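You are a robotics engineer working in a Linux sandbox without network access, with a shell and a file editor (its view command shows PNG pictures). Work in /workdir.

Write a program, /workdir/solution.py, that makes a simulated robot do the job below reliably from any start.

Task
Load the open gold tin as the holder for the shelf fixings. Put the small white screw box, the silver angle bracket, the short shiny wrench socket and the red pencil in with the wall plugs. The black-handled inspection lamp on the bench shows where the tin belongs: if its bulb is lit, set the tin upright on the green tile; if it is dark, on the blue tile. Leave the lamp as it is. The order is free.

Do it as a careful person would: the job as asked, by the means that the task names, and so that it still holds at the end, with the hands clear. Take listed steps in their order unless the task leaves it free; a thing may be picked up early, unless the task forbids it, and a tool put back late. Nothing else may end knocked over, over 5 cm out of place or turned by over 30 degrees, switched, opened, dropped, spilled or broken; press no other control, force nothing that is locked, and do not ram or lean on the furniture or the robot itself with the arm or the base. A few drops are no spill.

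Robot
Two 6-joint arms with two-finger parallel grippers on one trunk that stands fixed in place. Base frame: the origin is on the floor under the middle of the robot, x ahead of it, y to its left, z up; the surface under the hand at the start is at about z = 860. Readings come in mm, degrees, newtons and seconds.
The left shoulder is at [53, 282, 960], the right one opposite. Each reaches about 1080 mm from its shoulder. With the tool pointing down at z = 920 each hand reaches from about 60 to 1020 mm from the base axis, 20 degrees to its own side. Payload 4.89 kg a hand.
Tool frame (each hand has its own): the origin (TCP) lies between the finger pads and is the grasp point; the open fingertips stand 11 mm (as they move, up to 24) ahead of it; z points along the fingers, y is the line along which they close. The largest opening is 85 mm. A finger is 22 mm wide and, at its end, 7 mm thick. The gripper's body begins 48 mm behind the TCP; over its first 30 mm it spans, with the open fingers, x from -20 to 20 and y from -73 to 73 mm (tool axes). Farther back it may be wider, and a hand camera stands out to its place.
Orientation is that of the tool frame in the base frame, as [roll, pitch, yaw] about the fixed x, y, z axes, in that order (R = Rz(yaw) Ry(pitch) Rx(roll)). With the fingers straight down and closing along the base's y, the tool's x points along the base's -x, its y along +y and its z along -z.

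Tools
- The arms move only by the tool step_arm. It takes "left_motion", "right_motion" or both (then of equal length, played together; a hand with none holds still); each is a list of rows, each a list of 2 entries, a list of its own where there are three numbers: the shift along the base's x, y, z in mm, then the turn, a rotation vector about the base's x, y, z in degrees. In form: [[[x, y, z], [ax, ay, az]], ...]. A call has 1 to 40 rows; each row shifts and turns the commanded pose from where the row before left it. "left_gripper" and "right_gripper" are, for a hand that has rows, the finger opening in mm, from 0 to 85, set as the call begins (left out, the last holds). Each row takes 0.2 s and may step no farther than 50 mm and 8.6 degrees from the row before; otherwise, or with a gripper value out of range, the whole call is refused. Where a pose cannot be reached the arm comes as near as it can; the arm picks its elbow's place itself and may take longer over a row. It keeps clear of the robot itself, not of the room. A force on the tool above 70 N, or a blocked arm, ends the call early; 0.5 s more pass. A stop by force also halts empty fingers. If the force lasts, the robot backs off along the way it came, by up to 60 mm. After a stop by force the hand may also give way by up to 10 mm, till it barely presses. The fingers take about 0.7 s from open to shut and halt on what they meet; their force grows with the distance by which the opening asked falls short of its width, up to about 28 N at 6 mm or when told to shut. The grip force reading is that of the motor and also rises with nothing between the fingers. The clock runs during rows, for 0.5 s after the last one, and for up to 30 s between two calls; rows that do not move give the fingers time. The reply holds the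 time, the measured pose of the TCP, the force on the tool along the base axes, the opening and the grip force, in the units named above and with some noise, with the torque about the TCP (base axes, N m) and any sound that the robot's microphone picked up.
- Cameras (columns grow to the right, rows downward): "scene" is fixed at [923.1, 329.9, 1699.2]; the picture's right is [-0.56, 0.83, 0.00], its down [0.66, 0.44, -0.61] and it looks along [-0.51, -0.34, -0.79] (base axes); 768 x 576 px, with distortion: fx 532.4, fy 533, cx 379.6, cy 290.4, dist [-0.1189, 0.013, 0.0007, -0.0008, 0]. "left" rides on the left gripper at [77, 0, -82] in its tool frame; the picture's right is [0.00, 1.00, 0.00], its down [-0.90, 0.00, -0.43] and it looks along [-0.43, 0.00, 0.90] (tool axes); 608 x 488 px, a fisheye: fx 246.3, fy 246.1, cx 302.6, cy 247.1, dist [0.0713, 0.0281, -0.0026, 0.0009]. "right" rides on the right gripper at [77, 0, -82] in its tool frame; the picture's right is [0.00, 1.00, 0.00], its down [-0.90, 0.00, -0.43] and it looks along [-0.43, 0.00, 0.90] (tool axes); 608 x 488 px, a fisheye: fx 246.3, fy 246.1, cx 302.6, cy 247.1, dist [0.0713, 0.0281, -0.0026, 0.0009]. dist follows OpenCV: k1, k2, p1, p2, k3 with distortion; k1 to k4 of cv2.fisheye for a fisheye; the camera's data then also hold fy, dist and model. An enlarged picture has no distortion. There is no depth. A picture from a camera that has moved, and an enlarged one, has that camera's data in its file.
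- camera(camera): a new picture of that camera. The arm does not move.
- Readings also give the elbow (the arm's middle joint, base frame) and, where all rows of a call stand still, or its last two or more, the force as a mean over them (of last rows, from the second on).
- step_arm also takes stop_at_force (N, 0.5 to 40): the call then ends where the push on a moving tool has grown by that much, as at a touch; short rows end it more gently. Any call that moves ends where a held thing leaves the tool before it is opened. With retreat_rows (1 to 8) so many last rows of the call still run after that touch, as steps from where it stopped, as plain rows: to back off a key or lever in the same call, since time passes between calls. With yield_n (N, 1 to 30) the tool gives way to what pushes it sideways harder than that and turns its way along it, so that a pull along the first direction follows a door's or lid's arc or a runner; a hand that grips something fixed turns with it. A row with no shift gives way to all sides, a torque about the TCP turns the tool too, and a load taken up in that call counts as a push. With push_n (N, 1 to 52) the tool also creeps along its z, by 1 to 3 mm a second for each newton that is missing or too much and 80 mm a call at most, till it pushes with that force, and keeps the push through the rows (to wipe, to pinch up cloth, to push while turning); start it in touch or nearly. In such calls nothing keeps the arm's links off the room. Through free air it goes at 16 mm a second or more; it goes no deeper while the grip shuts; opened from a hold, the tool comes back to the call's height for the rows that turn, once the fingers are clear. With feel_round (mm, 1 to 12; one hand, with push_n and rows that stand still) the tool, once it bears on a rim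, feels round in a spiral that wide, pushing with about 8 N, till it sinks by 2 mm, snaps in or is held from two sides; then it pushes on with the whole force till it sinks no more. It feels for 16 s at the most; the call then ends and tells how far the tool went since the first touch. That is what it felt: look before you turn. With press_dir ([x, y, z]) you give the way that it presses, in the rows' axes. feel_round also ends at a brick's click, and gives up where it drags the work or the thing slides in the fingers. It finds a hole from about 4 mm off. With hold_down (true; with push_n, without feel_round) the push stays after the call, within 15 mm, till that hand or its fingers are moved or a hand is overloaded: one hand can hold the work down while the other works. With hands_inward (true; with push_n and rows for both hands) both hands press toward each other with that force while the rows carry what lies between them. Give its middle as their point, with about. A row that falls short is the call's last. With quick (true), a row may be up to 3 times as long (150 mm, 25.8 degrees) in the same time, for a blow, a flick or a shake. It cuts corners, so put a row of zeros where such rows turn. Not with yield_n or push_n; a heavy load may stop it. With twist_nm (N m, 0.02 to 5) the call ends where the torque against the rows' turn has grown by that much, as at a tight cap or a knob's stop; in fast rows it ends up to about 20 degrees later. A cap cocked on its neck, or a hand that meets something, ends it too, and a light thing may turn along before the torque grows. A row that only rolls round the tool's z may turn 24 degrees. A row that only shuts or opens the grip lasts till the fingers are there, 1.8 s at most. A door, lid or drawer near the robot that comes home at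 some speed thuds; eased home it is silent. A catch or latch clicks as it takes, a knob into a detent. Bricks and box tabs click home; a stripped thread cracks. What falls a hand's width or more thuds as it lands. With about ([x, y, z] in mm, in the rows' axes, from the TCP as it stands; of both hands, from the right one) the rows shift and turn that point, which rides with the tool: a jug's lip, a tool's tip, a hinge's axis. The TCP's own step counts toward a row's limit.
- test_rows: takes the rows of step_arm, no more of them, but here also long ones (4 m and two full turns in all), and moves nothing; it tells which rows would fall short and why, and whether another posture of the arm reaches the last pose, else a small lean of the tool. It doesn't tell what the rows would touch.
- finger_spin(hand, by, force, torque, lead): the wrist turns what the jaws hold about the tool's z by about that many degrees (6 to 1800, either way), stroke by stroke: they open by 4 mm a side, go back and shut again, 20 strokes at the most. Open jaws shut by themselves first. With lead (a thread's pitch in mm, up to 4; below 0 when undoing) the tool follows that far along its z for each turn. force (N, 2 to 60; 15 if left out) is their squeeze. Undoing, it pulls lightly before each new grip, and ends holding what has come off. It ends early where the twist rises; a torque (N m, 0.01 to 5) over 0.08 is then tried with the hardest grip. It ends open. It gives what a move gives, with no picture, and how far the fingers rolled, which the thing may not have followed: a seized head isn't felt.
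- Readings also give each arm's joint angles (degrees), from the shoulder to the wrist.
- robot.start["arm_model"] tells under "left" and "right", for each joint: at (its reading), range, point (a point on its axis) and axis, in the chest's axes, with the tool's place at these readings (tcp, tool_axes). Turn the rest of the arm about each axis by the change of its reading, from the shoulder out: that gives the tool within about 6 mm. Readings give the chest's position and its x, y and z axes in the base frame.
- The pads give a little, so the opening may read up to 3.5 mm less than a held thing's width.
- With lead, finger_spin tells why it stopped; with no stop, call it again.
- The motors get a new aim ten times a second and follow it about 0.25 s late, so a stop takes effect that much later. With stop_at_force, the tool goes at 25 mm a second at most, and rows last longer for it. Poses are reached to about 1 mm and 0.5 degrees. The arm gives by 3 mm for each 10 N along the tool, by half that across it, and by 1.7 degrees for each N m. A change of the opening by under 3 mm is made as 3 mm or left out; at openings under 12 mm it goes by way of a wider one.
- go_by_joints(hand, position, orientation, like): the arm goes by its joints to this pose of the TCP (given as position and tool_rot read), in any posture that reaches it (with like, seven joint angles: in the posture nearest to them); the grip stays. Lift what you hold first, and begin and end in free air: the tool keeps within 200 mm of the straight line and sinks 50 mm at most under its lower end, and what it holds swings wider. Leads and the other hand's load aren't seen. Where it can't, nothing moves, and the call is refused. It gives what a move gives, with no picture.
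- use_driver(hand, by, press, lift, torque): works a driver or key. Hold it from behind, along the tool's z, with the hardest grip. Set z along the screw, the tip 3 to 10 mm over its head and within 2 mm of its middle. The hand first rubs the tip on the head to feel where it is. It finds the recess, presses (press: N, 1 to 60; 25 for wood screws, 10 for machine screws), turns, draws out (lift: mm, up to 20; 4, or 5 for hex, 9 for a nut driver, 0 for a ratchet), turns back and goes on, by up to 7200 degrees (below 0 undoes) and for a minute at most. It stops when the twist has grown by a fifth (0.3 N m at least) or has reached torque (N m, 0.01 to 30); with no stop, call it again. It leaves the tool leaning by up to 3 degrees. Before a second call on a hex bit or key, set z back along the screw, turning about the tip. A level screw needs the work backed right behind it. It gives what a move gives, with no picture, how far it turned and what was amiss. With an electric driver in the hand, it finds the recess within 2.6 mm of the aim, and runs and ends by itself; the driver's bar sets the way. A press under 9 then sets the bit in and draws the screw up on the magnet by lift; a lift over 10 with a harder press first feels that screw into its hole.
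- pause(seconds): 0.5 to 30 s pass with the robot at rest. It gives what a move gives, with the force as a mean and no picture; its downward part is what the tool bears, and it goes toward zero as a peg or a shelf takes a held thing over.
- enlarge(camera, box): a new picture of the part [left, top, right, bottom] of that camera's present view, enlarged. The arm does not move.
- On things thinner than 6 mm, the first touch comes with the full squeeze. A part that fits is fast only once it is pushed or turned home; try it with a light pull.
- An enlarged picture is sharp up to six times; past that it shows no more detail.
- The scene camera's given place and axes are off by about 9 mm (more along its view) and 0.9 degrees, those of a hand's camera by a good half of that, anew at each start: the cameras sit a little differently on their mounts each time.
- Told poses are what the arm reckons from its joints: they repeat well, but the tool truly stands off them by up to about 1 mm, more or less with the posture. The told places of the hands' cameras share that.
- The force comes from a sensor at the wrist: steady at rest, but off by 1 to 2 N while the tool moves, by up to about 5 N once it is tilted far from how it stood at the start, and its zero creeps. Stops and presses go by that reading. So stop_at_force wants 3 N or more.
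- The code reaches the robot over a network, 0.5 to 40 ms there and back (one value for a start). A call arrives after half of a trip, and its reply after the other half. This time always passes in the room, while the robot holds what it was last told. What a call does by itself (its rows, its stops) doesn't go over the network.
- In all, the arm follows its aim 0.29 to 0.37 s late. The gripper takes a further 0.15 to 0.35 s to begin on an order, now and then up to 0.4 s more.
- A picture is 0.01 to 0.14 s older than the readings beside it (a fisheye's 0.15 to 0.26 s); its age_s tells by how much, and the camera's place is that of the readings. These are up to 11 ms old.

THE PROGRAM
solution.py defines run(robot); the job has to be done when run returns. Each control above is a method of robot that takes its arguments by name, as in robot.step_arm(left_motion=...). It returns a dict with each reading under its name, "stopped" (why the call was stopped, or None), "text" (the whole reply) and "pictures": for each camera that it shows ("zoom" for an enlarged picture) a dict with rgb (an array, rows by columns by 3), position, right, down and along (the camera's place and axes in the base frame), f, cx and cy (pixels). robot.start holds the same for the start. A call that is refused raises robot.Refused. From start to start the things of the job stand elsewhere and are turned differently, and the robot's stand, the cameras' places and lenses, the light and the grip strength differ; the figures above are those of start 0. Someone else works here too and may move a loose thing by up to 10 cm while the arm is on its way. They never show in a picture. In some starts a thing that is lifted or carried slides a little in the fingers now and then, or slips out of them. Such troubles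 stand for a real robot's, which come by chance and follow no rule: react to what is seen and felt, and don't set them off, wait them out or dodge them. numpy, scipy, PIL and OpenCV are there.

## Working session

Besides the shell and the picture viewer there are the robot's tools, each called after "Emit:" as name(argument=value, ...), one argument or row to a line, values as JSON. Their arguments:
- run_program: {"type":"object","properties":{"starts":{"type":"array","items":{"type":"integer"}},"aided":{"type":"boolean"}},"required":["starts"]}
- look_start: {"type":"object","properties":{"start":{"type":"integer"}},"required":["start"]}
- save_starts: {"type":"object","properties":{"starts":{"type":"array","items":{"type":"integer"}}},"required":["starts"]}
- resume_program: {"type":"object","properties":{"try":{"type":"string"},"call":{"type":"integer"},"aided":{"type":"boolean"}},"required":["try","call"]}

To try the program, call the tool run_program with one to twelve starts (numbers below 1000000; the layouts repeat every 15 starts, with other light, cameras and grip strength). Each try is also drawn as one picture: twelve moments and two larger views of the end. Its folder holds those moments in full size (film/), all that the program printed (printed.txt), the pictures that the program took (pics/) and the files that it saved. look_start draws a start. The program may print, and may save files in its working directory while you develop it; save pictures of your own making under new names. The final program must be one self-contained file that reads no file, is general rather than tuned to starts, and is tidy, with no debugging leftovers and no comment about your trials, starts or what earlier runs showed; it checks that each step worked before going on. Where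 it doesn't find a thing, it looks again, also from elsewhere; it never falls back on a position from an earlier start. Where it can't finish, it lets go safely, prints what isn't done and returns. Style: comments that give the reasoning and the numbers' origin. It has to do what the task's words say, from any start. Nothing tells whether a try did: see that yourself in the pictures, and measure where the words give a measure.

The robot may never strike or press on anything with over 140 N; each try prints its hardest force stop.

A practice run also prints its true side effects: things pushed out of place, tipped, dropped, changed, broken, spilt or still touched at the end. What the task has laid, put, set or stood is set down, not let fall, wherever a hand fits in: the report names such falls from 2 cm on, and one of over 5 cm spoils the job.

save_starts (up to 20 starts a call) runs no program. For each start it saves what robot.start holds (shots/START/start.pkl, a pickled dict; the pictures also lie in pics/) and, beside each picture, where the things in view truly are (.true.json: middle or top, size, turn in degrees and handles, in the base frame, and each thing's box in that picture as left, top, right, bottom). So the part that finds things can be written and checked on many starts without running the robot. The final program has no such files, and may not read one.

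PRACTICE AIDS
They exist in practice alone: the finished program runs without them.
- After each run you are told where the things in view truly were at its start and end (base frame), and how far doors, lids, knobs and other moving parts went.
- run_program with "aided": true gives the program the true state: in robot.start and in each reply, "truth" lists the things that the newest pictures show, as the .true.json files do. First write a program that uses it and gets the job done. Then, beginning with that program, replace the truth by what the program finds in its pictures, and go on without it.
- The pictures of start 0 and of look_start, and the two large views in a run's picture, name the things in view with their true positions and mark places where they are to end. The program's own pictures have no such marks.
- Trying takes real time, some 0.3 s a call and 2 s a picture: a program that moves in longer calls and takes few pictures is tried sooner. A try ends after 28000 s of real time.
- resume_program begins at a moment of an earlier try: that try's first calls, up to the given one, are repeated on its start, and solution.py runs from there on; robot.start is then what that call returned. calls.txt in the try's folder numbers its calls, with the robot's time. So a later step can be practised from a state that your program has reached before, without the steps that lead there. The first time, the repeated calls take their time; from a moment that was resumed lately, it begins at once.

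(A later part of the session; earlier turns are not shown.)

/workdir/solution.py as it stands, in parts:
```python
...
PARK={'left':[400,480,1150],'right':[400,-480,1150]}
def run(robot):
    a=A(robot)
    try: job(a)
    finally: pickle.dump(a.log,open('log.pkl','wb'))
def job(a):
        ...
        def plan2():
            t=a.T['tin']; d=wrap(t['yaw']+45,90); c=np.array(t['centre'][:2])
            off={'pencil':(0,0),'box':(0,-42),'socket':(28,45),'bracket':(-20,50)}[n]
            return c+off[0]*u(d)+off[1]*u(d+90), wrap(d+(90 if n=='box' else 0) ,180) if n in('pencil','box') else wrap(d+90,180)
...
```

Emit:
run_program(
  starts=[0,1,3],
  aided=true,
)

```text
start 0: the program ran to its end; ended at 147 s after 106 calls; force stops 0; side effects: bracket was dropped, not set down; angle bracket was let fall 7 cm into its place; picture: runs/004_start0/film.png
truly, at the start (base frame, mm): screw box middle [361.0, 50.0, 886.0], turned 142.0 degrees; toffee tin middle [535.0, 27.0, 899.0], turned 174.0 degrees; angle bracket middle [406.0, -60.0, 880.0], turned 90.0 degrees; 20 mm wrench socket middle [411.0, 120.0, 878.0], turned -110.0 degrees; carpenter's pencil middle [650.0, 205.0, 863.0], turned -175.0 degrees; wall tile middle [394.0, -288.0, 863.0], turned 137.0 degrees; stud finder button middle [642.0, 290.0, 891.0], slid to -0.0 (shut 0.0, open 3.0); stud finder middle [650.0, 290.0, 874.0], turned -90.0 degrees; damp meter button middle [642.0, 390.0, 891.0], slid to -0.0 (shut 0.0, open 3.0); damp meter middle [646.0, 390.0, 874.0], turned -90.0 degrees; levelling wedge middle [660.0, 145.0, 868.0], turned -180.0 degrees; wall tile middle [440.0, 380.0, 863.0], turned -180.0 degrees; wall plug middle [558.0, 63.0, 868.0], turned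 112.0 degrees; wall plug middle [537.0, 55.0, 868.0], turned 112.0 degrees; laser measure button middle [642.0, 490.0, 891.0], slid to -0.0 (shut 0.0, open 3.0); wall plug middle [517.0, 47.0, 868.0], turned 112.0 degrees
truly, at the end (base frame, mm): screw box middle [422.0, -327.0, 904.0], turned 126.0 degrees; toffee tin middle [394.0, -289.0, 906.0], turned 173.0 degrees; angle bracket middle [362.0, -238.0, 891.0], turned -84.0 degrees; 20 mm wrench socket middle [385.0, -235.0, 892.0], turned -126.0 degrees; carpenter's pencil middle [394.0, -290.0, 882.0], turned -142.0 degrees; wall tile middle [394.0, -288.0, 863.0], turned 137.0 degrees; wall tile middle [440.0, 380.0, 863.0], turned -180.0 degrees; wall plug middle [373.0, -324.0, 875.0], turned 111.0 degrees; wall plug middle [394.0, -316.0, 875.0], turned 111.0 degrees; wall plug middle [414.0, -308.0, 875.0], turned 111.0 degrees; wall plug middle [335.0, -294.0, 875.0], turned -179.0 degrees; wall plug middle [395.0, -261.0, 875.0], turned 105.0 degrees; laser measure button middle [642.0, 490.0, 891.0], slid to -0.0 (shut 0.0, open 3.0); wall plug middle [409.0, -253.0, 875.0], turned -93.0 degrees; wall plug middle [427.0, -250.0, 875.0], turned 99.0 degrees; battery pack middle [670.0, 670.0, 994.0], turned -90.0 degrees
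truly, parts that move: stud finder button slides from 0 (shut) to 3 (open) mm: -0 at the start, -0 to -0 on the way, -0 at the end; damp meter button slides from 0 (shut) to 3 (open) mm: -0 at the start, -0 to -0 on the way, -0 at the end; laser measure button slides from 0 (shut) to 3 (open) mm: -0 at the start, -0 to -0 on the way, -0 at the end; roller wheel turns from 0 (shut) to 360 (open) degrees: 0 at the start, 0 to 0 on the way, 0 at the end; board screw 3 slides from 0 (shut) to 20 (open) mm: 0 at the start, 0 to 0 on the way, 0 at the end; board screw 4 slides from 0 (shut) to 20 (open) mm: 0 at the start, 0 to 0 on the way, 0 at the end; board screw 2 slides from 0 (shut) to 20 (open) mm: 0 at the start, 0 to 0 on the way, 0 at the end; battery gauge button slides from 0 (shut) to 3 (open) mm: -0 at the start, -0 to -0 on the way, -0 at the end
3, -0.01] w 23.6 0.0 None [] None None None
130.7 right [525.9 -52.4 930. ] [526.1, -52.7, 930.1] [-0.5, -0.4, 0.1] [0.08, -0.07, -0.01] w 23.6 0.0 None [] None None None
   MOVED box [563.0, -4.0, 897.0] [564.0, -9.0, 897.0] 128.0 128.0 7
132.1 right grip0 [526.0, -52.6, 930.1] [-0.1, 0.4, 0.2] [0.07, -0.24, 0.02] w 2.9 23.4 None [] None None None
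   MOVED box [564.0, -9.0, 897.0] [563.0, -9.0, 911.0] 128.0 128.0 6
   MOVED bracket [505.0, 80.0, 884.0] [504.0, 79.0, 896.0] -84.0 -84.0 1
   MOVED socket [528.0, 83.0, 885.0] [527.0, 83.0, 897.0] -127.0 -127.0 21
   MOVED pencil [536.0, 28.0, 875.0] [535.0, 27.0, 888.0] -142.0 -142.0 1
133.6 right [525.9 -52.4 945. ] [525.4, -52.5, 944.8] [0.2, -0.2, -5.5] [-0.34, 0.15, -0.03] w 3.1 23.8 None [] [535.0, 29.0, 912.0] 173.0 1
   MOVED box [563.0, -9.0, 911.0] [564.0, -9.0, 926.0] 128.0 128.0 6
   MOVED bracket [504.0, 79.0, 896.0] [505.0, 79.0, 912.0] -84.0 -84.0 1
   MOVED socket [527.0, 83.0, 897.0] [527.0, 83.0, 913.0] -127.0 -127.0 21
   MOVED pencil [535.0, 27.0, 888.0] [536.0, 27.0, 903.0] -142.0 -142.0 1
135.3 right [525.9 -52.4 960. ] [526.1, -52.6, 959.7] [0.3, 0.1, -5.8] [-0.4, 0.16, -0.02] w 3.1 23.5 None [] [536.0, 29.0, 927.0] 173.0 1
   MOVED box [564.0, -9.0, 926.0] [422.0, -328.0, 926.0] 128.0 126.0 6
   MOVED bracket [505.0, 79.0, 912.0] [363.0, -239.0, 911.0] -84.0 -84.0 1
   MOVED socket [527.0, 83.0, 913.0] [386.0, -236.0, 912.0] -127.0 -127.0 21
   MOVED pencil [536.0, 27.0, 903.0] [395.0, -291.0, 903.0] -142.0 -142.0 1
139.9 right [ 383.9 -370.4  960. ] [383.8, -370.7, 959.7] [0.3, 0.0, -5.5] [-0.36, 0.16, -0.02] w 3.1 23.6 None [] [394.0, -290.0, 927.0] 173.0 1
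   MOVED box [422.0, -328.0, 926.0] [422.0, -327.0, 904.0] 126.0 127.0 7
   MOVED bracket [363.0, -239.0, 911.0] [363.0, -238.0, 891.0] -84.0 -84.0 0
   MOVED socket [386.0, -236.0, 912.0] [385.0, -234.0, 892.0] -127.0 -126.0 20
   MOVED pencil [395.0, -291.0, 903.0] [394.0, -290.0, 882.0] -142.0 -142.0 0
141.8 right [ 383.9 -370.4  935. ] [383.8, -370.3, 937.0] [-0.4, -1.0, -1.2] [-0.06, 0.05, -0.03] w 2.9 23.1 None [] [394.0, -289.0, 906.0] 173.0 0
143.6 right grip24 [383.6, -370.4, 937.2] [-0.4, -0.4, 0.0] [0.07, -0.06, -0.02] w 24.0 0.0 None [] [394.0, -289.0, 906.0] 173.0 0
145.3 right [ 383.6 -370.4 1060. ] [383.9, -370.3, 1058.4] [0.5, -0.2, -0.2] [0.02, 0.08, -0.03] w 24.0 0.0 None [] None None None
147.0 right [ 400 -480 1150] [400.2, -479.4, 1150.1] [0.4, -0.3, -0.6] [0.04, 0.06, -0.03] w 24.0 0.0 None [] None None None

start 1: the program ran to its end; ended at 151 s after 106 calls; force stops 0; side effects: 20 mm wrench socket was let fall 3 cm into its place; picture: runs/004_start1/film.png
truly, at the start (base frame, mm): screw box middle [527.0, 223.0, 886.0], turned 27.0 degrees; toffee tin middle [489.0, 57.0, 899.0], turned 13.0 degrees; angle bracket middle [382.0, -255.0, 880.0], turned -30.0 degrees; 20 mm wrench socket middle [347.0, 130.0, 878.0], turned 76.0 degrees; carpenter's pencil middle [691.0, 42.0, 863.0], turned -88.0 degrees; wall tile middle [559.0, -173.0, 863.0], turned -177.0 degrees; wall plug middle [497.0, 96.0, 868.0], turned -49.0 degrees; stud finder button middle [642.0, 290.0, 891.0], slid to -0.0 (shut 0.0, open 3.0); wall plug middle [480.0, 82.0, 868.0], turned -49.0 degrees; wall plug middle [529.0, 58.0, 868.0], turned -49.0 degrees; levelling wedge middle [660.0, 145.0, 868.0], turned 180.0 degrees; wall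 plug middle [463.0, 68.0, 868.0], turned -49.0 degrees; wall plug middle [513.0, 44.0, 868.0], turned -49.0 degrees; stud finder middle [650.0, 290.0, 874.0], turned -90.0 degrees; wall plug middle [447.0, 53.0, 868.0], turned -49.0 degrees; wall plug middle [496.0, 30.0, 868.0], turned -49.0 degrees
truly, at the end (base frame, mm): screw box middle [534.0, -212.0, 903.0], turned 146.0 degrees; toffee tin middle [559.0, -175.0, 906.0], turned 12.0 degrees; angle bracket middle [595.0, -133.0, 880.0], turned 11.0 degrees; 20 mm wrench socket middle [603.0, -152.0, 889.0], turned 170.0 degrees; carpenter's pencil middle [560.0, -176.0, 882.0], turned -33.0 degrees; wall tile middle [559.0, -173.0, 863.0], turned -177.0 degrees; wall tile middle [440.0, 380.0, 863.0], turned 180.0 degrees; battery pack middle [670.0, 670.0, 994.0], turned -90.0 degrees; damp meter button middle [642.0, 390.0, 891.0], slid to -0.0 (shut 0.0, open 3.0); laser measure middle [650.0, 490.0, 874.0], turned -90.0 degrees; damp meter middle [646.0, 390.0, 874.0], turned -90.0 degrees; roller wheel middle [585.0, -680.0, 881.0], turned to 0.0 degrees (shut 0.0, open 360.0); small vinyl tile middle [666.0, -420.0, 867.0], turned -176.0 degrees; small vinyl tile middle [668.0, -420.0, 864.0], turned -178.0 degrees; small vinyl tile middle [670.0, -420.0, 861.0], turned 180.0 degrees; stud finder button middle [642.0, 290.0, 891.0], slid to -0.0 (shut 0.0, open 3.0)
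truly, parts that move: stud finder button slides from 0 (shut) to 3 (open) mm: -0 at the start, -0 to -0 on the way, -0 at the end; board screw 3 slides from 0 (shut) to 20 (open) mm: 0 at the start, 0 to 0 on the way, 0 at the end; board screw 2 slides from 0 (shut) to 20 (open) mm: 0 at the start, 0 to 0 on the way, 0 at the end; board screw 4 slides from 0 (shut) to 20 (open) mm: 0 at the start, 0 to 0 on the way, 0 at the end; board screw 1 slides from 0 (shut) to 20 (open) mm: 0 at the start, 0 to 0 on the way, 0 at the end; damp meter button slides from 0 (shut) to 3 (open) mm: -0 at the start, -0 to -0 on the way, -0 at the end; battery release catch turns from 0 (shut) to 12 (open) degrees: -0 at the start, -0 to -0 on the way, -0 at the end; laser measure button slides from 0 (shut) to 3 (open) mm: -0 at the start, -0 to -0 on the way, -0 at the end
ne [] None None None
132.0 right [510.3 -26.2 985. ] [511.1, -26.2, 985.1] [-0.1, -0.3, 0.0] [0.05, -0.01, -0.01] w 23.7 0.1 None [] None None None
135.2 right [510.3 -26.2 930. ] [510.6, -26.1, 930.1] [-0.2, 0.0, 0.0] [0.0, -0.04, 0.0] w 23.7 0.0 None [] None None None
136.4 right grip0 [510.5, -25.9, 930.2] [-0.3, 0.7, 0.3] [0.11, 0.13, -0.03] w 2.8 29.3 None [] None None None
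   MOVED box [469.0, 16.0, 896.0] [468.0, 15.0, 909.0] 146.0 146.0 10
   MOVED bracket [529.0, 96.0, 873.0] [528.0, 94.0, 885.0] 11.0 11.0 89
   MOVED socket [537.0, 77.0, 882.0] [536.0, 75.0, 894.0] 170.0 170.0 1
   MOVED pencil [494.0, 52.0, 875.0] [494.0, 50.0, 887.0] -33.0 -32.0 1
138.0 right [510.3 -26.2 945. ] [510.2, -26.7, 944.3] [-0.4, 0.1, -5.8] [-0.34, -0.15, 0.0] w 2.8 29.9 None [] [492.0, 52.0, 911.0] 12.0 1
   MOVED box [468.0, 15.0, 909.0] [469.0, 16.0, 925.0] 146.0 146.0 10
   MOVED bracket [528.0, 94.0, 885.0] [530.0, 95.0, 901.0] 11.0 11.0 89
   MOVED socket [536.0, 75.0, 894.0] [538.0, 76.0, 910.0] 170.0 170.0 1
   MOVED pencil [494.0, 50.0, 887.0] [495.0, 51.0, 903.0] -32.0 -33.0 1
139.7 right [510.3 -26.2 960. ] [510.7, -26.6, 959.9] [0.0, 0.2, -5.9] [-0.38, -0.12, -0.02] w 2.8 30.1 None [] [493.0, 52.0, 927.0] 12.0 1
   MOVED box [469.0, 16.0, 925.0] [534.0, -212.0, 925.0] 146.0 146.0 10
   MOVED bracket [530.0, 95.0, 901.0] [595.0, -133.0, 901.0] 11.0 11.0 89
   MOVED socket [538.0, 76.0, 910.0] [603.0, -152.0, 911.0] 170.0 170.0 1
   MOVED pencil [495.0, 51.0, 903.0] [560.0, -176.0, 904.0] -33.0 -33.0 1
143.0 right [ 576.3 -254.2  960. ] [576.3, -253.9, 959.8] [0.0, 0.3, -5.5] [-0.39, -0.09, 0.0] w 2.8 29.0 None [] [559.0, -175.0, 928.0] 12.0 1
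   MOVED box [534.0, -212.0, 925.0] [534.0, -212.0, 903.0] 146.0 146.0 10
   MOVED bracket [595.0, -133.0, 901.0] [595.0, -133.0, 880.0] 11.0 11.0 90
   MOVED socket [603.0, -152.0, 911.0] [603.0, -152.0, 889.0] 170.0 170.0 0
   MOVED pencil [560.0, -176.0, 904.0] [560.0, -176.0, 882.0] -33.0 -33.0 0
144.9 right [ 576.3 -254.2  935. ] [576.4, -254.5, 937.1] [1.0, -1.1, 1.6] [-0.03, 0.04, -0.04] w 2.8 29.1 None [] [559.0, -175.0, 906.0] 12.0 0
146.6 right grip24 [576.2, -254.7, 937.3] [0.4, 0.0, 0.2] [0.01, 0.07, -0.01] w 23.9 0.1 None [] [559.0, -175.0, 906.0] 12.0 0
148.3 right [ 576.2 -254.7 1060. ] [575.7, -254.7, 1057.6] [0.3, -0.4, 0.1] [0.05, 0.04, -0.03] w 23.9 0.1 None [] None None None
150.8 right [ 400 -480 1150] [399.5, -480.1, 1150.8] [0.5, -0.1, -0.3] [0.02, 0.08, -0.01] w 23.9 0.0 None [] None None None

start 3: the program ran to its end; ended at 175 s after 132 calls; force stops 0; side effects: none; picture: runs/004_start3/film.png
truly, at the start (base frame, mm): screw box middle [636.0, 55.0, 886.0], turned -4.0 degrees; toffee tin middle [394.0, 31.0, 899.0], turned -166.0 degrees; angle bracket middle [321.0, -360.0, 880.0], turned 161.0 degrees; 20 mm wrench socket middle [386.0, 247.0, 878.0], turned -28.0 degrees; carpenter's pencil middle [787.0, 115.0, 863.0], turned -58.0 degrees; wall tile middle [461.0, -320.0, 863.0], turned 8.0 degrees; wall plug middle [403.0, 73.0, 868.0], turned 132.0 degrees; wall plug middle [386.0, 58.0, 868.0], turned 132.0 degrees; wall plug middle [370.0, 43.0, 868.0], turned 132.0 degrees; wall plug middle [354.0, 28.0, 868.0], turned 132.0 degrees; wall plug middle [436.0, 36.0, 868.0], turned 132.0 degrees; wall plug middle [420.0, 21.0, 868.0], turned 132.0 degrees; wall plug middle [404.0, 6.0, 868.0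], turned 132.0 degrees; wall plug middle [388.0, -9.0, 868.0], turned 132.0 degrees; inspection lamp middle [870.0, -240.0, 989.0], turned 180.0 degrees; small vinyl tile middle [666.0, -420.0, 867.0], turned -176.0 degrees
truly, at the end (base frame, mm): screw box middle [438.0, -361.0, 902.0], turned 58.0 degrees; toffee tin middle [461.0, -322.0, 906.0], turned -166.0 degrees; angle bracket middle [462.0, -280.0, 897.0], turned -120.0 degrees; 20 mm wrench socket middle [505.0, -296.0, 889.0], turned 133.0 degrees; carpenter's pencil middle [462.0, -322.0, 882.0], turned -30.0 degrees; wall tile middle [461.0, -320.0, 863.0], turned 8.0 degrees; wall tile middle [440.0, 380.0, 863.0], turned 180.0 degrees; wall plug middle [472.0, -347.0, 875.0], turned 132.0 degrees; wall plug middle [424.0, -324.0, 875.0], turned 131.0 degrees; wall plug middle [499.0, -325.0, 875.0], turned 152.0 degrees; wall plug middle [462.0, -291.0, 875.0], turned 149.0 degrees; laser measure button middle [642.0, 490.0, 891.0], slid to -0.0 (shut 0.0, open 3.0); damp meter button middle [642.0, 390.0, 891.0], slid to -0.0 (shut 0.0, open 3.0); laser measure middle [650.0, 490.0, 874.0], turned -90.0 degrees; damp meter middle [646.0, 390.0, 874.0], turned -90.0 degrees; roller wheel middle [585.0, -680.0, 881.0], turned to 0.0 degrees (shut 0.0, open 360.0)
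truly, parts that move: roller wheel turns from 0 (shut) to 360 (open) degrees: 0 at the start, 0 to 0 on the way, 0 at the end; stud finder button slides from 0 (shut) to 3 (open) mm: -0 at the start, -0 to -0 on the way, -0 at the end; board screw 3 slides from 0 (shut) to 20 (open) mm: 0 at the start, 0 to 0 on the way, 0 at the end; board screw 2 slides from 0 (shut) to 20 (open) mm: 0 at the start, 0 to 0 on the way, 0 at the end; board screw 4 slides from 0 (shut) to 20 (open) mm: 0 at the start, 0 to 0 on the way, 0 at the end; board screw 1 slides from 0 (shut) to 20 (open) mm: 0 at the start, 0 to 0 on the way, 0 at the end; damp meter button slides from 0 (shut) to 3 (open) mm: -0 at the start, -0 to -0 on the way, -0 at the end; battery release catch turns from 0 (shut) to 12 (open) degrees: -0 at the start, -0 to -0 on the way, -0 at the end
, 0.06] w 2.9 39.7 None [] None None None
   MOVED box [372.0, -7.0, 896.0] [373.0, -8.0, 909.0] 59.0 59.0 10
   MOVED bracket [396.0, 74.0, 890.0] [397.0, 73.0, 902.0] -119.0 -120.0 20
   MOVED socket [439.0, 57.0, 882.0] [440.0, 57.0, 896.0] 133.0 133.0 1
   MOVED pencil [395.0, 32.0, 875.0] [397.0, 31.0, 888.0] -30.0 -30.0 1
162.2 right [415.1 -47.5 945. ] [415.4, -47.8, 944.8] [-0.1, -0.3, -5.4] [-0.33, -0.17, -0.02] w 2.9 40.3 None [] [396.0, 31.0, 912.0] -166.0 1
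   MOVED box [373.0, -8.0, 909.0] [372.0, -7.0, 925.0] 59.0 58.0 10
   MOVED bracket [397.0, 73.0, 902.0] [396.0, 74.0, 919.0] -120.0 -120.0 20
   MOVED socket [440.0, 57.0, 895.0] [439.0, 58.0, 912.0] 133.0 133.0 1
   MOVED pencil [397.0, 31.0, 888.0] [396.0, 32.0, 904.0] -30.0 -30.0 1
163.8 right [415.1 -47.5 960. ] [415.1, -47.3, 959.8] [0.1, -0.1, -5.1] [-0.37, -0.09, 0.0] w 2.9 40.3 None [] [395.0, 32.0, 928.0] -166.0 1
   MOVED box [372.0, -7.0, 925.0] [439.0, -360.0, 925.0] 58.0 58.0 10
   MOVED bracket [396.0, 74.0, 919.0] [463.0, -279.0, 919.0] -120.0 -120.0 20
   MOVED socket [439.0, 58.0, 912.0] [506.0, -296.0, 911.0] 133.0 132.0 1
   MOVED pencil [396.0, 32.0, 904.0] [463.0, -321.0, 904.0] -30.0 -31.0 1
168.3 right [ 481.1 -400.5  960. ] [481.4, -400.0, 960.2] [0.0, 0.3, -4.8] [-0.42, -0.14, 0.01] w 2.9 40.3 None [] [462.0, -321.0, 928.0] -166.0 1
   MOVED box [439.0, -360.0, 925.0] [438.0, -361.0, 903.0] 58.0 58.0 10
   MOVED bracket [463.0, -279.0, 919.0] [462.0, -280.0, 897.0] -120.0 -120.0 20
   MOVED socket [506.0, -296.0, 911.0] [505.0, -296.0, 889.0] 132.0 133.0 0
   MOVED pencil [463.0, -321.0, 904.0] [462.0, -322.0, 882.0] -31.0 -30.0 0
170.8 right [ 481.1 -400.5  935. ] [481.1, -400.7, 937.2] [0.3, -0.4, -4.2] [-0.26, -0.02, 0.02] w 2.9 40.3 stopped in row 7 (right hand): the force on the tool changed by as much as was asked; the commanded pose now lies on the row's line, as far along as the tool got ["stopped in row 7 (right hand): the force on the tool changed by as much as was asked; the commanded pose now lies on the row's line, as far along as the tool got"] [461.0, -322.0, 906.0] -166.0 0
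172.0 right grip24 [481.2, -400.7, 937.3] [0.2, -0.7, 0.5] [0.09, 0.05, 0.0] w 23.9 0.0 None [] [461.0, -322.0, 906.0] -166.0 0
173.6 right [ 481.2 -400.7 1060. ] [480.8, -400.9, 1059.7] [-0.1, -0.4, 0.1] [0.04, 0.01, -0.01] w 23.9 0.0 None [] None None None
175.3 right [ 400 -480 1150] [401.0, -479.6, 1150.4] [0.4, -0.2, -0.1] [0.02, 0.06, 0.0] w 23.9 0.1 None [] None None None
```

```bash
cd /workdir; f(){ sed -e 's/\["stopped[^]]*\]//' -e "s/\['stopped[^]]*\]//" -e 's/; the commanded pose now.*got//' -e 's/None \[\] //' -e 's/None None None//' runs/004_start$1/printed.txt; }; f 0 | sed -n 11,24p; echo; f 1 | grep -n -B4 -A3 'left the\|leav\|slip' | cut -c1-330; echo;  f 3 | grep -B4 -A3 'LOST\|leav\|slip' | cut -c1-330 | head -40; grep -h -o "'[a-z]*ound[^']*'" runs/004_start*/printed.txt
```

```text
37.4 right [ 406. -103. 1010.] [405.5, -102.9, 1010.2] [0.4, 0.0, 0.0] [0.01, 0.05, 0.0] w 85.2 0.0 
38.8 right [406.  -73.  941.5] [405.4, -73.0, 941.5] [-0.1, 0.3, -0.1] [-0.04, -0.03, 0.01] w 45.1 0.0 
42.0 right [406.  -73.  886.5] [405.6, -72.5, 886.7] [0.1, 0.1, 0.3] [0.01, 0.0, 0.01] w 45.1 0.2 
43.5 right grip0 [405.6, -72.5, 886.7] [0.4, 0.1, 0.2] [0.0, 0.05, 0.01] w 18.0 27.9 
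45.2 right [406.  -73.  986.5] [406.1, -73.6, 986.1] [0.1, 0.3, -0.2] [-0.05, 0.0, -0.02] w 18.0 27.8 [406.0, -61.0, 979.0] 89.0 0
47.3 right [488.   53.3 986.5] [488.2, 53.2, 986.9] [0.1, 0.1, -0.5] [-0.02, 0.01, 0.0] w 18.0 27.5 [480.0, 64.0, 980.0] 128.0 0
49.2 right [488.   53.3 886.5] [488.4, 53.4, 964.2] [0.0, -0.5, 0.0] [0.07, 0.01, -0.01] w 18.0 27.4 stopped in row 4 (right hand): the force on the tool changed by as much as was asked  [480.0, 63.0, 958.0] 128.0 2
50.6 right grip32 [488.3, 53.4, 964.5] [0.1, -0.8, 0.4] [0.12, 0.03, -0.01] w 31.9 0.1 [509.0, 75.0, 884.0] -85.0 0
51.9 right [ 488.    53.3 1030. ] [487.5, 52.7, 1030.6] [-0.3, 0.4, -0.1] [-0.05, -0.02, -0.02] w 31.9 0.1 
55.6 right [ 400 -480 1150] [401.2, -480.5, 1149.0] [-0.1, 0.1, 0.3] [-0.01, 0.0, -0.01] w 31.9 0.0 
58.7 left [ 679.9  207.6 1010. ] [679.8, 208.6, 1009.9] [-1.0, -0.2, -0.5] [0.04, -0.11, 0.01] w 85.2 0.1 
60.8 left [650.  205.  940.5] [650.2, 204.1, 941.4] [0.1, -0.3, 0.0] [0.07, 0.02, 0.02] w 26.4 0.1 
64.0 left [650.  205.  885.5] [650.1, 205.5, 885.2] [-0.1, -0.3, -0.1] [0.06, 0.0, 0.01] w 26.4 0.0 
65.3 left grip0 [650.1, 205.6, 885.2] [-0.5, -0.5, 0.4] [0.1, -0.04, 0.02] w 13.9 27.7 


65.8 left [787.  115.  885.5] [787.5, 115.2, 890.8] [-0.2, 0.1, 0.5] [-0.06, -0.06, -0.01] w 26.0 0.1 stopped in row 7 (left hand): the force on the tool changed by as much as was asked  
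67.2 left grip0 [787.5, 115.2, 890.8] [-0.4, -0.3, 0.4] [0.03, -0.06, 0.0] w 0.0 36.4 
68.9 left [787.  115.  985.5] [787.4, 115.1, 985.1] [-0.3, 0.2, -0.7] [-0.02, -0.07, -0.04] w 0.0 36.4 [722.0, 175.0, 863.0] -60.0 0
70.1 left [ 787.4  115.1 1050. ] [787.2, 115.0, 1050.4] [-0.3, 0.2, -0.9] [0.0, -0.06, 0.0] w 84.7 0.0 
LOST {'name': "carpenter's pencil", 'centre': [722.0, 175.0, 863.0], 'size': [150.0, 14.0, 7.0], 'yaw': -60.0, 'tilt': 0, 'foot_top_z': [860.0, 867.0]}
71.4 left [ 737.  149. 1010.] [736.8, 148.8, 1009.4] [0.3, -0.6, -0.1] [0.07, 0.02, 0.0] w 84.7 0.0 
73.3 left [722.  175.  940.5] [722.6, 174.8, 941.1] [-0.5, -0.3, -0.7] [0.04, -0.09, -0.03] w 26.0 0.0 
76.4 left [722.  175.  885.5] [721.8, 174.9, 884.8] [-0.4, -0.1, -0.2] [0.0, -0.07, 0.01] w 26.0 0.1 
--
120.8 left grip0 [636.2, 54.7, 897.6] [-0.4, -0.1, -0.5] [0.0, -0.06, 0.0] w 60.0 44.3 
122.7 left [636.  55. 998.] [635.9, 55.1, 997.6] [-0.4, 0.2, -3.4] [-0.02, -0.05, -0.03] w 60.0 44.4 [636.0, 55.0, 986.0] -4.0 0
124.4 left [374.4  -2.  998. ] [518.6, 29.8, 997.9] [0.0, 0.4, -0.5] [-0.04, 0.0, 0.0] w 0.0 36.3 stopped in row 5 (left hand): the held thing left the tool; the commanded pose is now the measured one ['heard: thud', 'stopped in row 5 (left hand): the held thing left the tool; the commanded pose is now the measured one'] [587.0,
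126.2 left [ 518.6   29.8 1050. ] [518.3, 29.3, 1049.7] [-0.4, -0.2, -0.6] [0.03, -0.07, 0.01] w 85.1 0.0 
LOST {'name': 'screw box', 'centre': [587.0, 44.0, 886.0], 'size': [55.0, 60.0, 52.0], 'yaw': 8.0, 'tilt': 0, 'foot_top_z': [860.0, 912.0]}
128.5 left [ 616.7   48.2 1010. ] [617.4, 48.9, 1010.1] [-0.6, 0.0, -0.1] [-0.01, -0.09, -0.02] w 85.1 0.0 
129.8 left [587.  44. 953.] [586.5, 43.2, 953.0] [-0.4, 0.2, -0.4] [-0.04, -0.08, 0.0] w 85.1 0.0 
132.9 left [587.  44. 898.] [587.5, 44.5, 897.2] [-0.5, 0.0, 0.0] [0.0, -0.09, -0.01] w 85.1 0.1 
```

```bash
cd /workdir; cat > dev/f.sh <<'E'
sed -e 's/\["stopped[^]]*\]//' -e "s/\['stopped[^]]*\]//" -e "s/, 'stopped[^]]*\]/]/" -e 's/; the commanded pose now.*got//' -e 's/; the commanded pose is now the measured one//' -e 's/the force on the tool changed by as much as was asked/TOUCH/' -e 's/None \[\] //' -e 's/None None None//' $1/printed.txt
E
sh dev/f.sh runs/004_start3 | grep -B5 '^65.8'; echo;  sh dev/f.sh runs/004_start1 | grep -A6 'w 2[56].[0-9] 3' | head -8; python3 - <<'E'
import re
s=open('solution.py').read()
s=s.replace("def run(robot):\n","def run(robot):\n    sys.stdout=open('out.txt','w')\n")
s=s.replace("finally: pickle.dump(a.log,open('log.pkl','wb'))","finally: pickle.dump(a.log,open('log.pkl','wb')); sys.stdout.flush()")
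s=s.replace("'bracket':(-20,50)","'bracket':(-20,36)")
open('solution.py','w').write(s)
E
sed -i 's/printed.txt/out.txt/' dev/f.sh
```

```text
53.1 right [ 402.6   84.2 1030. ] [402.8, 83.9, 1029.9] [0.1, 0.1, -0.1] [-0.01, 0.02, -0.03] w 32.9 0.0 
57.0 right [ 400 -480 1150] [399.4, -480.4, 1149.9] [-0.2, 0.1, 0.3] [-0.01, -0.02, 0.0] w 32.9 0.0 
60.8 left [ 802.9   89.6 1010. ] [801.3, 88.8, 1009.2] [-0.4, 0.0, 0.1] [-0.01, -0.07, 0.0] w 85.1 0.0 
62.7 left [787.  115.  940.5] [787.5, 115.2, 940.8] [-0.3, 0.4, -0.3] [-0.06, -0.08, 0.0] w 26.0 0.0 
   MOVED pencil [787.0, 115.0, 863.0] [722.0, 175.0, 863.0] -58.0 -60.0 0
65.8 left [787.  115.  885.5] [787.5, 115.2, 890.8] [-0.2, 0.1, 0.5] [-0.06, -0.06, -0.01] w 26.0 0.1 stopped in row 7 (left hand): TOUCH  

85.7 left grip0 [347.0, 129.6, 891.1] [-0.7, 0.2, 1.0] [0.02, -0.09, 0.04] w 25.3 34.0 
87.6 left [347. 130. 992.] [347.1, 130.1, 992.8] [-0.6, 0.4, -0.8] [-0.04, -0.09, 0.01] w 25.3 34.2 [347.0, 130.0, 980.0] 76.0 0
90.9 left [536.6  80.3 992. ] [536.9, 81.4, 990.8] [-0.8, -0.3, 0.1] [0.04, -0.12, 0.0] w 25.3 33.6 [537.0, 82.0, 977.0] 161.0 0
94.8 left [536.6  80.3 892. ] [537.2, 80.2, 920.7] [-2.4, -0.1, 1.8] [-0.01, -0.25, 0.03] w 25.3 33.5 stopped in row 9 (left hand): TOUCH  [538.0, 81.0, 907.0] 161.0 0
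   MOVED bracket [525.0, 101.0, 873.0] [529.0, 100.0, 873.0] 11.0 11.0 90
96.2 left grip39 [537.1, 80.2, 921.0] [-1.2, -0.4, 1.6] [0.01, -0.12, 0.01] w 39.1 0.1 [537.0, 80.0, 882.0] 170.0 0
97.7 left [ 536.6   80.3 1030. ] [536.3, 80.4, 1030.1] [-0.8, 0.1, -0.6] [0.01, -0.13, -0.01] w 39.1 0.1 
102.0 left [ 540.6  196.3 1010. ] [541.2, 196.1, 1009.5] [-0.9, 0.0, 0.3] [0.01, -0.14, 0.0] w 84.9 0.1 
```

Emit:
run_program(
  starts=[2,4,5,7,8,9],
  aided=true,
)

```text
start 2: the program ran to its end; ended at 147 s after 106 calls; force stops 0; side effects: 20 mm wrench socket was let fall 2 cm into its place; picture: runs/005_start2/film.png
truly, at the start (base frame, mm): screw box middle [265.0, 62.0, 886.0], turned -88.0 degrees; toffee tin middle [420.0, 10.0, 899.0], turned 180.0 degrees; angle bracket middle [495.0, -117.0, 880.0], turned 26.0 degrees; 20 mm wrench socket middle [285.0, 155.0, 878.0], turned 39.0 degrees; carpenter's pencil middle [436.0, 244.0, 863.0], turned 90.0 degrees; wall tile middle [310.0, -297.0, 863.0], turned -77.0 degrees; stud finder button middle [542.0, 290.0, 891.0], slid to -0.0 (shut 0.0, open 3.0); stud finder middle [550.0, 290.0, 874.0], turned -90.0 degrees; damp meter button middle [542.0, 390.0, 891.0], slid to -0.0 (shut 0.0, open 3.0); damp meter middle [546.0, 390.0, 874.0], turned -90.0 degrees; levelling wedge middle [560.0, 145.0, 868.0], turned 180.0 degrees; inspection lamp middle [770.0, -240.0, 989.0], turned 180.0 degrees; wall plug middle [404.0, -27.0, 868.0], turned 118.0 degrees; wall plug middle [423.0, -17.0, 868.0], turned 118.0 degrees; wall plug middle [443.0, -6.0, 868.0], turned 118.0 degrees; wall plug middle [462.0, 4.0, 868.0], turned 118.0 degrees
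truly, at the end (base frame, mm): screw box middle [344.0, -331.0, 905.0], turned -139.0 degrees; toffee tin middle [311.0, -299.0, 906.0], turned 178.0 degrees; angle bracket middle [309.0, -275.0, 894.0], turned 37.0 degrees; 20 mm wrench socket middle [362.0, -284.0, 889.0], turned 128.0 degrees; carpenter's pencil middle [327.0, -287.0, 880.0], turned 128.0 degrees; wall tile middle [310.0, -297.0, 863.0], turned -77.0 degrees; laser measure button middle [542.0, 490.0, 891.0], slid to -0.0 (shut 0.0, open 3.0); damp meter button middle [542.0, 390.0, 891.0], slid to -0.0 (shut 0.0, open 3.0); wall tile middle [340.0, 380.0, 863.0], turned 180.0 degrees; laser measure middle [550.0, 490.0, 874.0], turned -90.0 degrees; damp meter middle [546.0, 390.0, 874.0], turned -90.0 degrees; wall plug middle [314.0, -326.0, 875.0], turned 117.0 degrees; wall plug middle [328.0, -318.0, 875.0], turned 136.0 degrees; wall plug middle [293.0, -336.0, 875.0], turned 116.0 degrees; small vinyl tile middle [566.0, -420.0, 867.0], turned -176.0 degrees; small vinyl tile middle [568.0, -420.0, 864.0], turned -178.0 degrees
truly, parts that move: stud finder button slides from 0 (shut) to 3 (open) mm: -0 at the start, -0 to -0 on the way, -0 at the end; damp meter button slides from 0 (shut) to 3 (open) mm: -0 at the start, -0 to -0 on the way, -0 at the end; roller wheel turns from 0 (shut) to 360 (open) degrees: 0 at the start, 0 to 0 on the way, 0 at the end; board screw 3 slides from 0 (shut) to 20 (open) mm: 0 at the start, 0 to 0 on the way, 0 at the end; board screw 2 slides from 0 (shut) to 20 (open) mm: 0 at the start, 0 to 0 on the way, 0 at the end; board screw 1 slides from 0 (shut) to 20 (open) mm: 0 at the start, 0 to 0 on the way, 0 at the end; battery release catch turns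 from 0 (shut) to 12 (open) degrees: -0 at the start, -0 to -0 on the way, -0 at the end; board screw 4 slides from 0 (shut) to 20 (open) mm: 0 at the start, 0 to 0 on the way, 0 at the end

start 4: the program ran to its end; ended at 155 s after 126 calls; force stops 0; side effects: 20 mm wrench socket was let fall 2 cm into its place; picture: runs/005_start4/film.png
truly, at the start (base frame, mm): screw box middle [496.0, 266.0, 886.0], turned 165.0 degrees; toffee tin middle [473.0, 51.0, 899.0], turned 37.0 degrees; angle bracket middle [330.0, -43.0, 880.0], turned -96.0 degrees; 20 mm wrench socket middle [343.0, 215.0, 878.0], turned 53.0 degrees; carpenter's pencil middle [805.0, 267.0, 863.0], turned 76.0 degrees; wall tile middle [427.0, -200.0, 863.0], turned 3.0 degrees; stud finder button middle [642.0, 340.0, 891.0], slid to -0.0 (shut 0.0, open 3.0); stud finder middle [650.0, 340.0, 874.0], turned -90.0 degrees; levelling wedge middle [660.0, 195.0, 868.0], turned -180.0 degrees; wall plug middle [463.0, 90.0, 868.0], turned -25.0 degrees; wall tile middle [440.0, 430.0, 863.0], turned -180.0 degrees; wall plug middle [509.0, 69.0, 868.0], turned -25.0 degrees; damp meter button middle [642.0, 440.0, 891.0], slid to -0.0 (shut 0.0, open 3.0); wall plug middle [454.0, 70.0, 868.0], turned -25.0 degrees; wall plug middle [500.0, 49.0, 868.0], turned -25.0 degrees; wall plug middle [445.0, 50.0, 868.0], turned -25.0 degrees
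truly, at the end (base frame, mm): screw box middle [420.0, -246.0, 903.0], turned 171.0 degrees; toffee tin middle [427.0, -201.0, 906.0], turned 36.0 degrees; angle bracket middle [413.0, -177.0, 898.0], turned -100.0 degrees; 20 mm wrench socket middle [459.0, -162.0, 889.0], turned -169.0 degrees; carpenter's pencil middle [805.0, 267.0, 863.0], turned 76.0 degrees; wall tile middle [427.0, -200.0, 863.0], turned 3.0 degrees; wall tile middle [440.0, 430.0, 863.0], turned -180.0 degrees; damp meter button middle [642.0, 440.0, 891.0], slid to -0.0 (shut 0.0, open 3.0); laser measure button middle [642.0, 540.0, 891.0], slid to -0.0 (shut 0.0, open 3.0); roller wheel middle [585.0, -630.0, 881.0], turned to 0.0 degrees (shut 0.0, open 360.0); battery release catch middle [670.0, 680.0, 996.0], turned to -0.0 degrees (shut 0.0, open 12.0); damp meter middle [646.0, 440.0, 874.0], turned -90.0 degrees; laser measure middle [650.0, 540.0, 874.0], turned -90.0 degrees; wall plug middle [390.0, -221.0, 875.0], turned -26.0 degrees; stud finder button middle [642.0, 340.0, 891.0], slid to -0.0 (shut 0.0, open 3.0); wall plug middle [452.0, -209.0, 875.0], turned -9.0 degrees
truly, parts that move: stud finder button slides from 0 (shut) to 3 (open) mm: -0 at the start, -0 to -0 on the way, -0 at the end; damp meter button slides from 0 (shut) to 3 (open) mm: -0 at the start, -0 to -0 on the way, -0 at the end; roller wheel turns from 0 (shut) to 360 (open) degrees: 0 at the start, 0 to 0 on the way, 0 at the end; board screw 4 slides from 0 (shut) to 20 (open) mm: 0 at the start, 0 to 0 on the way, 0 at the end; board screw 3 slides from 0 (shut) to 20 (open) mm: 0 at the start, 0 to 0 on the way, 0 at the end; board screw 2 slides from 0 (shut) to 20 (open) mm: 0 at the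 start, 0 to 0 on the way, 0 at the end; board screw 1 slides from 0 (shut) to 20 (open) mm: 0 at the start, 0 to 0 on the way, 0 at the end; laser measure button slides from 0 (shut) to 3 (open) mm: -0 at the start, -0 to -0 on the way, -0 at the end

start 5: the program ran to its end; ended at 148 s after 112 calls; force stops 0; side effects: 20 mm wrench socket was let fall 2 cm into its place; picture: runs/005_start5/film.png
truly, at the start (base frame, mm): screw box middle [488.0, -15.0, 886.0], turned 57.0 degrees; toffee tin middle [322.0, -78.0, 899.0], turned 93.0 degrees; angle bracket middle [301.0, -367.0, 880.0], turned 27.0 degrees; 20 mm wrench socket middle [381.0, 86.0, 878.0], turned -159.0 degrees; carpenter's pencil middle [434.0, 214.0, 863.0], turned -173.0 degrees; wall tile middle [490.0, -270.0, 863.0], turned 180.0 degrees; inspection lamp middle [820.0, -290.0, 989.0], turned 180.0 degrees; small vinyl tile middle [616.0, -470.0, 867.0], turned -176.0 degrees; small vinyl tile middle [618.0, -470.0, 864.0], turned -178.0 degrees; small vinyl tile middle [620.0, -470.0, 861.0], turned 180.0 degrees; thread tape middle [690.0, -270.0, 868.0], turned 180.0 degrees; wall plug middle [327.0, -38.0, 868.0], turned 31.0 degrees; wall plug middle [338.0, -57.0, 868.0], turned 31.0 degrees; wall plug middle [350.0, -76.0, 868.0], turned 31.0 degrees; wall plug middle [361.0, -95.0, 868.0], turned 31.0 degrees; wall plug middle [284.0, -64.0, 868.0], turned 31.0 degrees
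truly, at the end (base frame, mm): screw box middle [463.0, -302.0, 904.0], turned 47.0 degrees; toffee tin middle [491.0, -271.0, 906.0], turned 92.0 degrees; angle bracket middle [529.0, -243.0, 885.0], turned 40.0 degrees; 20 mm wrench socket middle [543.0, -256.0, 892.0], turned 178.0 degrees; carpenter's pencil middle [491.0, -273.0, 882.0], turned 136.0 degrees; wall tile middle [490.0, -270.0, 863.0], turned 180.0 degrees; wall tile middle [390.0, 330.0, 863.0], turned 180.0 degrees; laser measure button middle [592.0, 440.0, 891.0], slid to -0.0 (shut 0.0, open 3.0); laser measure middle [600.0, 440.0, 874.0], turned -90.0 degrees; damp meter button middle [592.0, 340.0, 891.0], slid to -0.0 (shut 0.0, open 3.0); small vinyl tile middle [616.0, -470.0, 867.0], turned -176.0 degrees; wall plug middle [531.0, -291.0, 875.0], turned 26.0 degrees; wall plug middle [454.0, -257.0, 875.0], turned 30.0 degrees; small vinyl tile middle [618.0, -470.0, 864.0], turned -178.0 degrees; wall plug middle [526.0, -281.0, 875.0], turned 25.0 degrees; small vinyl tile middle [620.0, -470.0, 861.0], turned 180.0 degrees
truly, parts that move: roller wheel turns from 0 (shut) to 360 (open) degrees: 0 at the start, 0 to 0 on the way, 0 at the end; board screw 2 slides from 0 (shut) to 20 (open) mm: 0 at the start, 0 to 0 on the way, 0 at the end; board screw 3 slides from 0 (shut) to 20 (open) mm: 0 at the start, 0 to 0 on the way, 0 at the end; board screw 1 slides from 0 (shut) to 20 (open) mm: 0 at the start, 0 to 0 on the way, 0 at the end; board screw 4 slides from 0 (shut) to 20 (open) mm: 0 at the start, 0 to 0 on the way, 0 at the end; stud finder button slides from 0 (shut) to 3 (open) mm: -0 at the start, -0 to -0 on the way, -0 at the end; damp meter button slides from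 0 (shut) to 3 (open) mm: -0 at the start, -0 to -0 on the way, -0 at the end; battery release catch turns from 0 (shut) to 12 (open) degrees: -0 at the start, -0 to -0 on the way, -0 at the end

start 7: the program ran to its end; ended at 199 s after 156 calls; force stops 0; side effects: snap tile was pushed out of place; vinyl work was pushed out of place; picture: runs/005_start7/film.png
truly, at the start (base frame, mm): screw box middle [467.0, 273.0, 886.0], turned -31.0 degrees; toffee tin middle [330.0, 105.0, 899.0], turned -103.0 degrees; angle bracket middle [330.0, -158.0, 880.0], turned 140.0 degrees; 20 mm wrench socket middle [332.0, 295.0, 878.0], turned 81.0 degrees; carpenter's pencil middle [755.0, 172.0, 863.0], turned 102.0 degrees; wall tile middle [454.0, -172.0, 863.0], turned 179.0 degrees; stud finder button middle [592.0, 340.0, 891.0], slid to -0.0 (shut 0.0, open 3.0); wall plug middle [362.0, 81.0, 868.0], turned -165.0 degrees; damp meter button middle [592.0, 440.0, 891.0], slid to -0.0 (shut 0.0, open 3.0); stud finder middle [600.0, 340.0, 874.0], turned -90.0 degrees; wall tile middle [390.0, 430.0, 863.0], turned 180.0 degrees; wall plug middle [357.0, 102.0, 868.0], turned -165.0 degrees; wall plug middle [314.0, 68.0, 868.0], turned -165.0 degrees; damp meter middle [596.0, 440.0, 874.0], turned -90.0 degrees; wall plug middle [308.0, 89.0, 868.0], turned -165.0 degrees; wall plug middle [351.0, 124.0, 868.0], turned -165.0 degrees
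truly, at the end (base frame, mm): screw box middle [536.0, -371.0, 903.0], turned -155.0 degrees; toffee tin middle [514.0, -334.0, 907.0], turned -105.0 degrees; angle bracket middle [488.0, -325.0, 896.0], turned 119.0 degrees; 20 mm wrench socket middle [510.0, -275.0, 883.0], turned 120.0 degrees; carpenter's pencil middle [755.0, 172.0, 863.0], turned 102.0 degrees; wall tile middle [515.0, -333.0, 863.0], turned -159.0 degrees; wall tile middle [390.0, 430.0, 863.0], turned 180.0 degrees; wall plug middle [496.0, -360.0, 876.0], turned -153.0 degrees; wall plug middle [494.0, -350.0, 876.0], turned -151.0 degrees; wall plug middle [491.0, -339.0, 876.0], turned -151.0 degrees; damp meter button middle [592.0, 440.0, 891.0], slid to -0.0 (shut 0.0, open 3.0); laser measure button middle [592.0, 540.0, 891.0], slid to -0.0 (shut 0.0, open 3.0); battery release catch middle [620.0, 680.0, 996.0], turned to -0.0 degrees (shut 0.0, open 12.0); roller wheel middle [535.0, -630.0, 881.0], turned to 0.0 degrees (shut 0.0, open 360.0); wall plug middle [481.0, -303.0, 875.0], turned -166.0 degrees; wall plug middle [543.0, -342.0, 876.0], turned -162.0 degrees
truly, parts that move: stud finder button slides from 0 (shut) to 3 (open) mm: -0 at the start, -0 to -0 on the way, -0 at the end; damp meter button slides from 0 (shut) to 3 (open) mm: -0 at the start, -0 to -0 on the way, -0 at the end; roller wheel turns from 0 (shut) to 360 (open) degrees: 0 at the start, 0 to 0 on the way, 0 at the end; board screw 4 slides from 0 (shut) to 20 (open) mm: 0 at the start, 0 to 0 on the way, 0 at the end; board screw 3 slides from 0 (shut) to 20 (open) mm: 0 at the start, 0 to 0 on the way, 0 at the end; board screw 2 slides from 0 (shut) to 20 (open) mm: 0 at the start, 0 to 0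 on the way, 0 at the end; board screw 1 slides from 0 (shut) to 20 (open) mm: 0 at the start, 0 to 0 on the way, 0 at the end; board screw 8 slides from 0 (shut) to 20 (open) mm: 20 at the start, 20 to 20 on the way, 20 at the end

start 8: the program ran to its end; ended at 151 s after 106 calls; force stops 0; side effects: none; picture: runs/005_start8/film.png
truly, at the start (base frame, mm): screw box middle [412.0, 217.0, 886.0], turned -49.0 degrees; toffee tin middle [532.0, -14.0, 899.0], turned 67.0 degrees; angle bracket middle [474.0, -335.0, 880.0], turned 5.0 degrees; 20 mm wrench socket middle [353.0, -19.0, 878.0], turned 67.0 degrees; carpenter's pencil middle [771.0, 208.0, 863.0], turned -77.0 degrees; wall tile middle [540.0, -220.0, 863.0], turned 180.0 degrees; stud finder button middle [642.0, 290.0, 891.0], slid to -0.0 (shut 0.0, open 3.0); stud finder middle [650.0, 290.0, 874.0], turned -90.0 degrees; damp meter button middle [642.0, 390.0, 891.0], slid to -0.0 (shut 0.0, open 3.0); damp meter middle [646.0, 390.0, 874.0], turned -90.0 degrees; levelling wedge middle [660.0, 145.0, 868.0], turned 180.0 degrees; wall plug middle [510.0, -51.0, 868.0], turned 5.0 degrees; wall plug middle [560.0, -46.0, 868.0], turned 5.0 degrees; wall plug middle [508.0, -29.0, 868.0], turned 5.0 degrees; wall plug middle [558.0, -24.0, 868.0], turned 5.0 degrees; wall tile middle [440.0, 380.0, 863.0], turned 180.0 degrees
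truly, at the end (base frame, mm): screw box middle [556.0, -263.0, 903.0], turned -71.0 degrees; toffee tin middle [540.0, -221.0, 906.0], turned 66.0 degrees; angle bracket middle [515.0, -206.0, 898.0], turned -67.0 degrees; 20 mm wrench socket middle [547.0, -173.0, 889.0], turned -2.0 degrees; carpenter's pencil middle [542.0, -224.0, 883.0], turned 18.0 degrees; wall tile middle [540.0, -220.0, 863.0], turned 180.0 degrees; wall tile middle [440.0, 380.0, 863.0], turned 180.0 degrees; damp meter button middle [642.0, 390.0, 891.0], slid to -0.0 (shut 0.0, open 3.0); laser measure middle [650.0, 490.0, 874.0], turned -90.0 degrees; wall plug middle [518.0, -256.0, 875.0], turned 3.0 degrees; damp meter middle [646.0, 390.0, 874.0], turned -90.0 degrees; roller wheel middle [585.0, -680.0, 881.0], turned to 0.0 degrees (shut 0.0, open 360.0); wall plug middle [516.0, -235.0, 875.0], turned 3.0 degrees; small vinyl tile middle [666.0, -420.0, 867.0], turned -176.0 degrees; small vinyl tile middle [668.0, -420.0, 864.0], turned -178.0 degrees; wall plug middle [515.0, -215.0, 875.0], turned 7.0 degrees
truly, parts that move: stud finder button slides from 0 (shut) to 3 (open) mm: -0 at the start, -0 to -0 on the way, -0 at the end; damp meter button slides from 0 (shut) to 3 (open) mm: -0 at the start, -0 to -0 on the way, -0 at the end; laser measure button slides from 0 (shut) to 3 (open) mm: -0 at the start, -0 to -0 on the way, -0 at the end; roller wheel turns from 0 (shut) to 360 (open) degrees: 0 at the start, 0 to 0 on the way, 0 at the end; board screw 3 slides from 0 (shut) to 20 (open) mm: 0 at the start, 0 to 0 on the way, 0 at the end; board screw 4 slides from 0 (shut) to 20 (open) mm: 0 at the start, 0 to 0 on the way, 0 at the end; board screw 2 slides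 from 0 (shut) to 20 (open) mm: 0 at the start, 0 to 0 on the way, 0 at the end; board screw 1 slides from 0 (shut) to 20 (open) mm: 0 at the start, 0 to 0 on the way, 0 at the end

start 9: the program ran to its end; ended at 150 s after 106 calls; force stops 0; side effects: none; picture: runs/005_start9/film.png
truly, at the start (base frame, mm): screw box middle [431.0, 238.0, 886.0], turned 139.0 degrees; toffee tin middle [427.0, 28.0, 899.0], turned 81.0 degrees; angle bracket middle [499.0, -132.0, 880.0], turned -82.0 degrees; 20 mm wrench socket middle [524.0, 165.0, 878.0], turned -127.0 degrees; carpenter's pencil middle [634.0, 175.0, 863.0], turned -1.0 degrees; wall tile middle [394.0, -292.0, 863.0], turned 157.0 degrees; stud finder button middle [592.0, 290.0, 891.0], slid to -0.0 (shut 0.0, open 3.0); wall plug middle [415.0, -13.0, 868.0], turned 19.0 degrees; wall plug middle [462.0, 4.0, 868.0], turned 19.0 degrees; stud finder middle [600.0, 290.0, 874.0], turned -90.0 degrees; wall plug middle [408.0, 8.0, 868.0], turned 19.0 degrees; damp meter button middle [592.0, 390.0, 891.0], slid to -0.0 (shut 0.0, open 3.0); wall plug middle [455.0, 24.0, 868.0], turned 19.0 degrees; wall plug middle [400.0, 29.0, 868.0], turned 19.0 degrees; wall plug middle [447.0, 45.0, 868.0], turned 19.0 degrees; damp meter middle [596.0, 390.0, 874.0], turned -90.0 degrees
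truly, at the end (base frame, mm): screw box middle [417.0, -331.0, 903.0], turned 32.0 degrees; toffee tin middle [395.0, -294.0, 906.0], turned 79.0 degrees; angle bracket middle [366.0, -285.0, 898.0], turned -53.0 degrees; 20 mm wrench socket middle [389.0, -244.0, 889.0], turned 125.0 degrees; carpenter's pencil middle [396.0, -296.0, 883.0], turned 28.0 degrees; wall tile middle [394.0, -292.0, 863.0], turned 157.0 degrees; wall tile middle [390.0, 380.0, 863.0], turned -180.0 degrees; battery release catch middle [620.0, 630.0, 996.0], turned to -0.0 degrees (shut 0.0, open 12.0); wall plug middle [381.0, -333.0, 875.0], turned 17.0 degrees; laser measure button middle [592.0, 490.0, 891.0], slid to -0.0 (shut 0.0, open 3.0); wall plug middle [375.0, -314.0, 875.0], turned 18.0 degrees; battery pack middle [620.0, 670.0, 994.0], turned -90.0 degrees; wall plug middle [422.0, -298.0, 875.0], turned 17.0 degrees; damp meter button middle [592.0, 390.0, 891.0], slid to -0.0 (shut 0.0, open 3.0); wall plug middle [367.0, -291.0, 875.0], turned 18.0 degrees; laser measure middle [600.0, 490.0, 874.0], turned -90.0 degrees
truly, parts that move: stud finder button slides from 0 (shut) to 3 (open) mm: -0 at the start, -0 to -0 on the way, -0 at the end; damp meter button slides from 0 (shut) to 3 (open) mm: -0 at the start, -0 to -0 on the way, -0 at the end; roller wheel turns from 0 (shut) to 360 (open) degrees: 0 at the start, 0 to 0 on the way, 0 at the end; board screw 3 slides from 0 (shut) to 20 (open) mm: 0 at the start, 0 to 0 on the way, 0 at the end; board screw 4 slides from 0 (shut) to 20 (open) mm: 0 at the start, 0 to 0 on the way, 0 at the end; board screw 2 slides from 0 (shut) to 20 (open) mm: 0 at the start, 0 to 0 on the way, 0 at the end; board screw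 1 slides from 0 (shut) to 20 (open) mm: 0 at the start, 0 to 0 on the way, 0 at the end; battery release catch turns from 0 (shut) to 12 (open) degrees: -0 at the start, -0 to -0 on the way, -0 at the end
```

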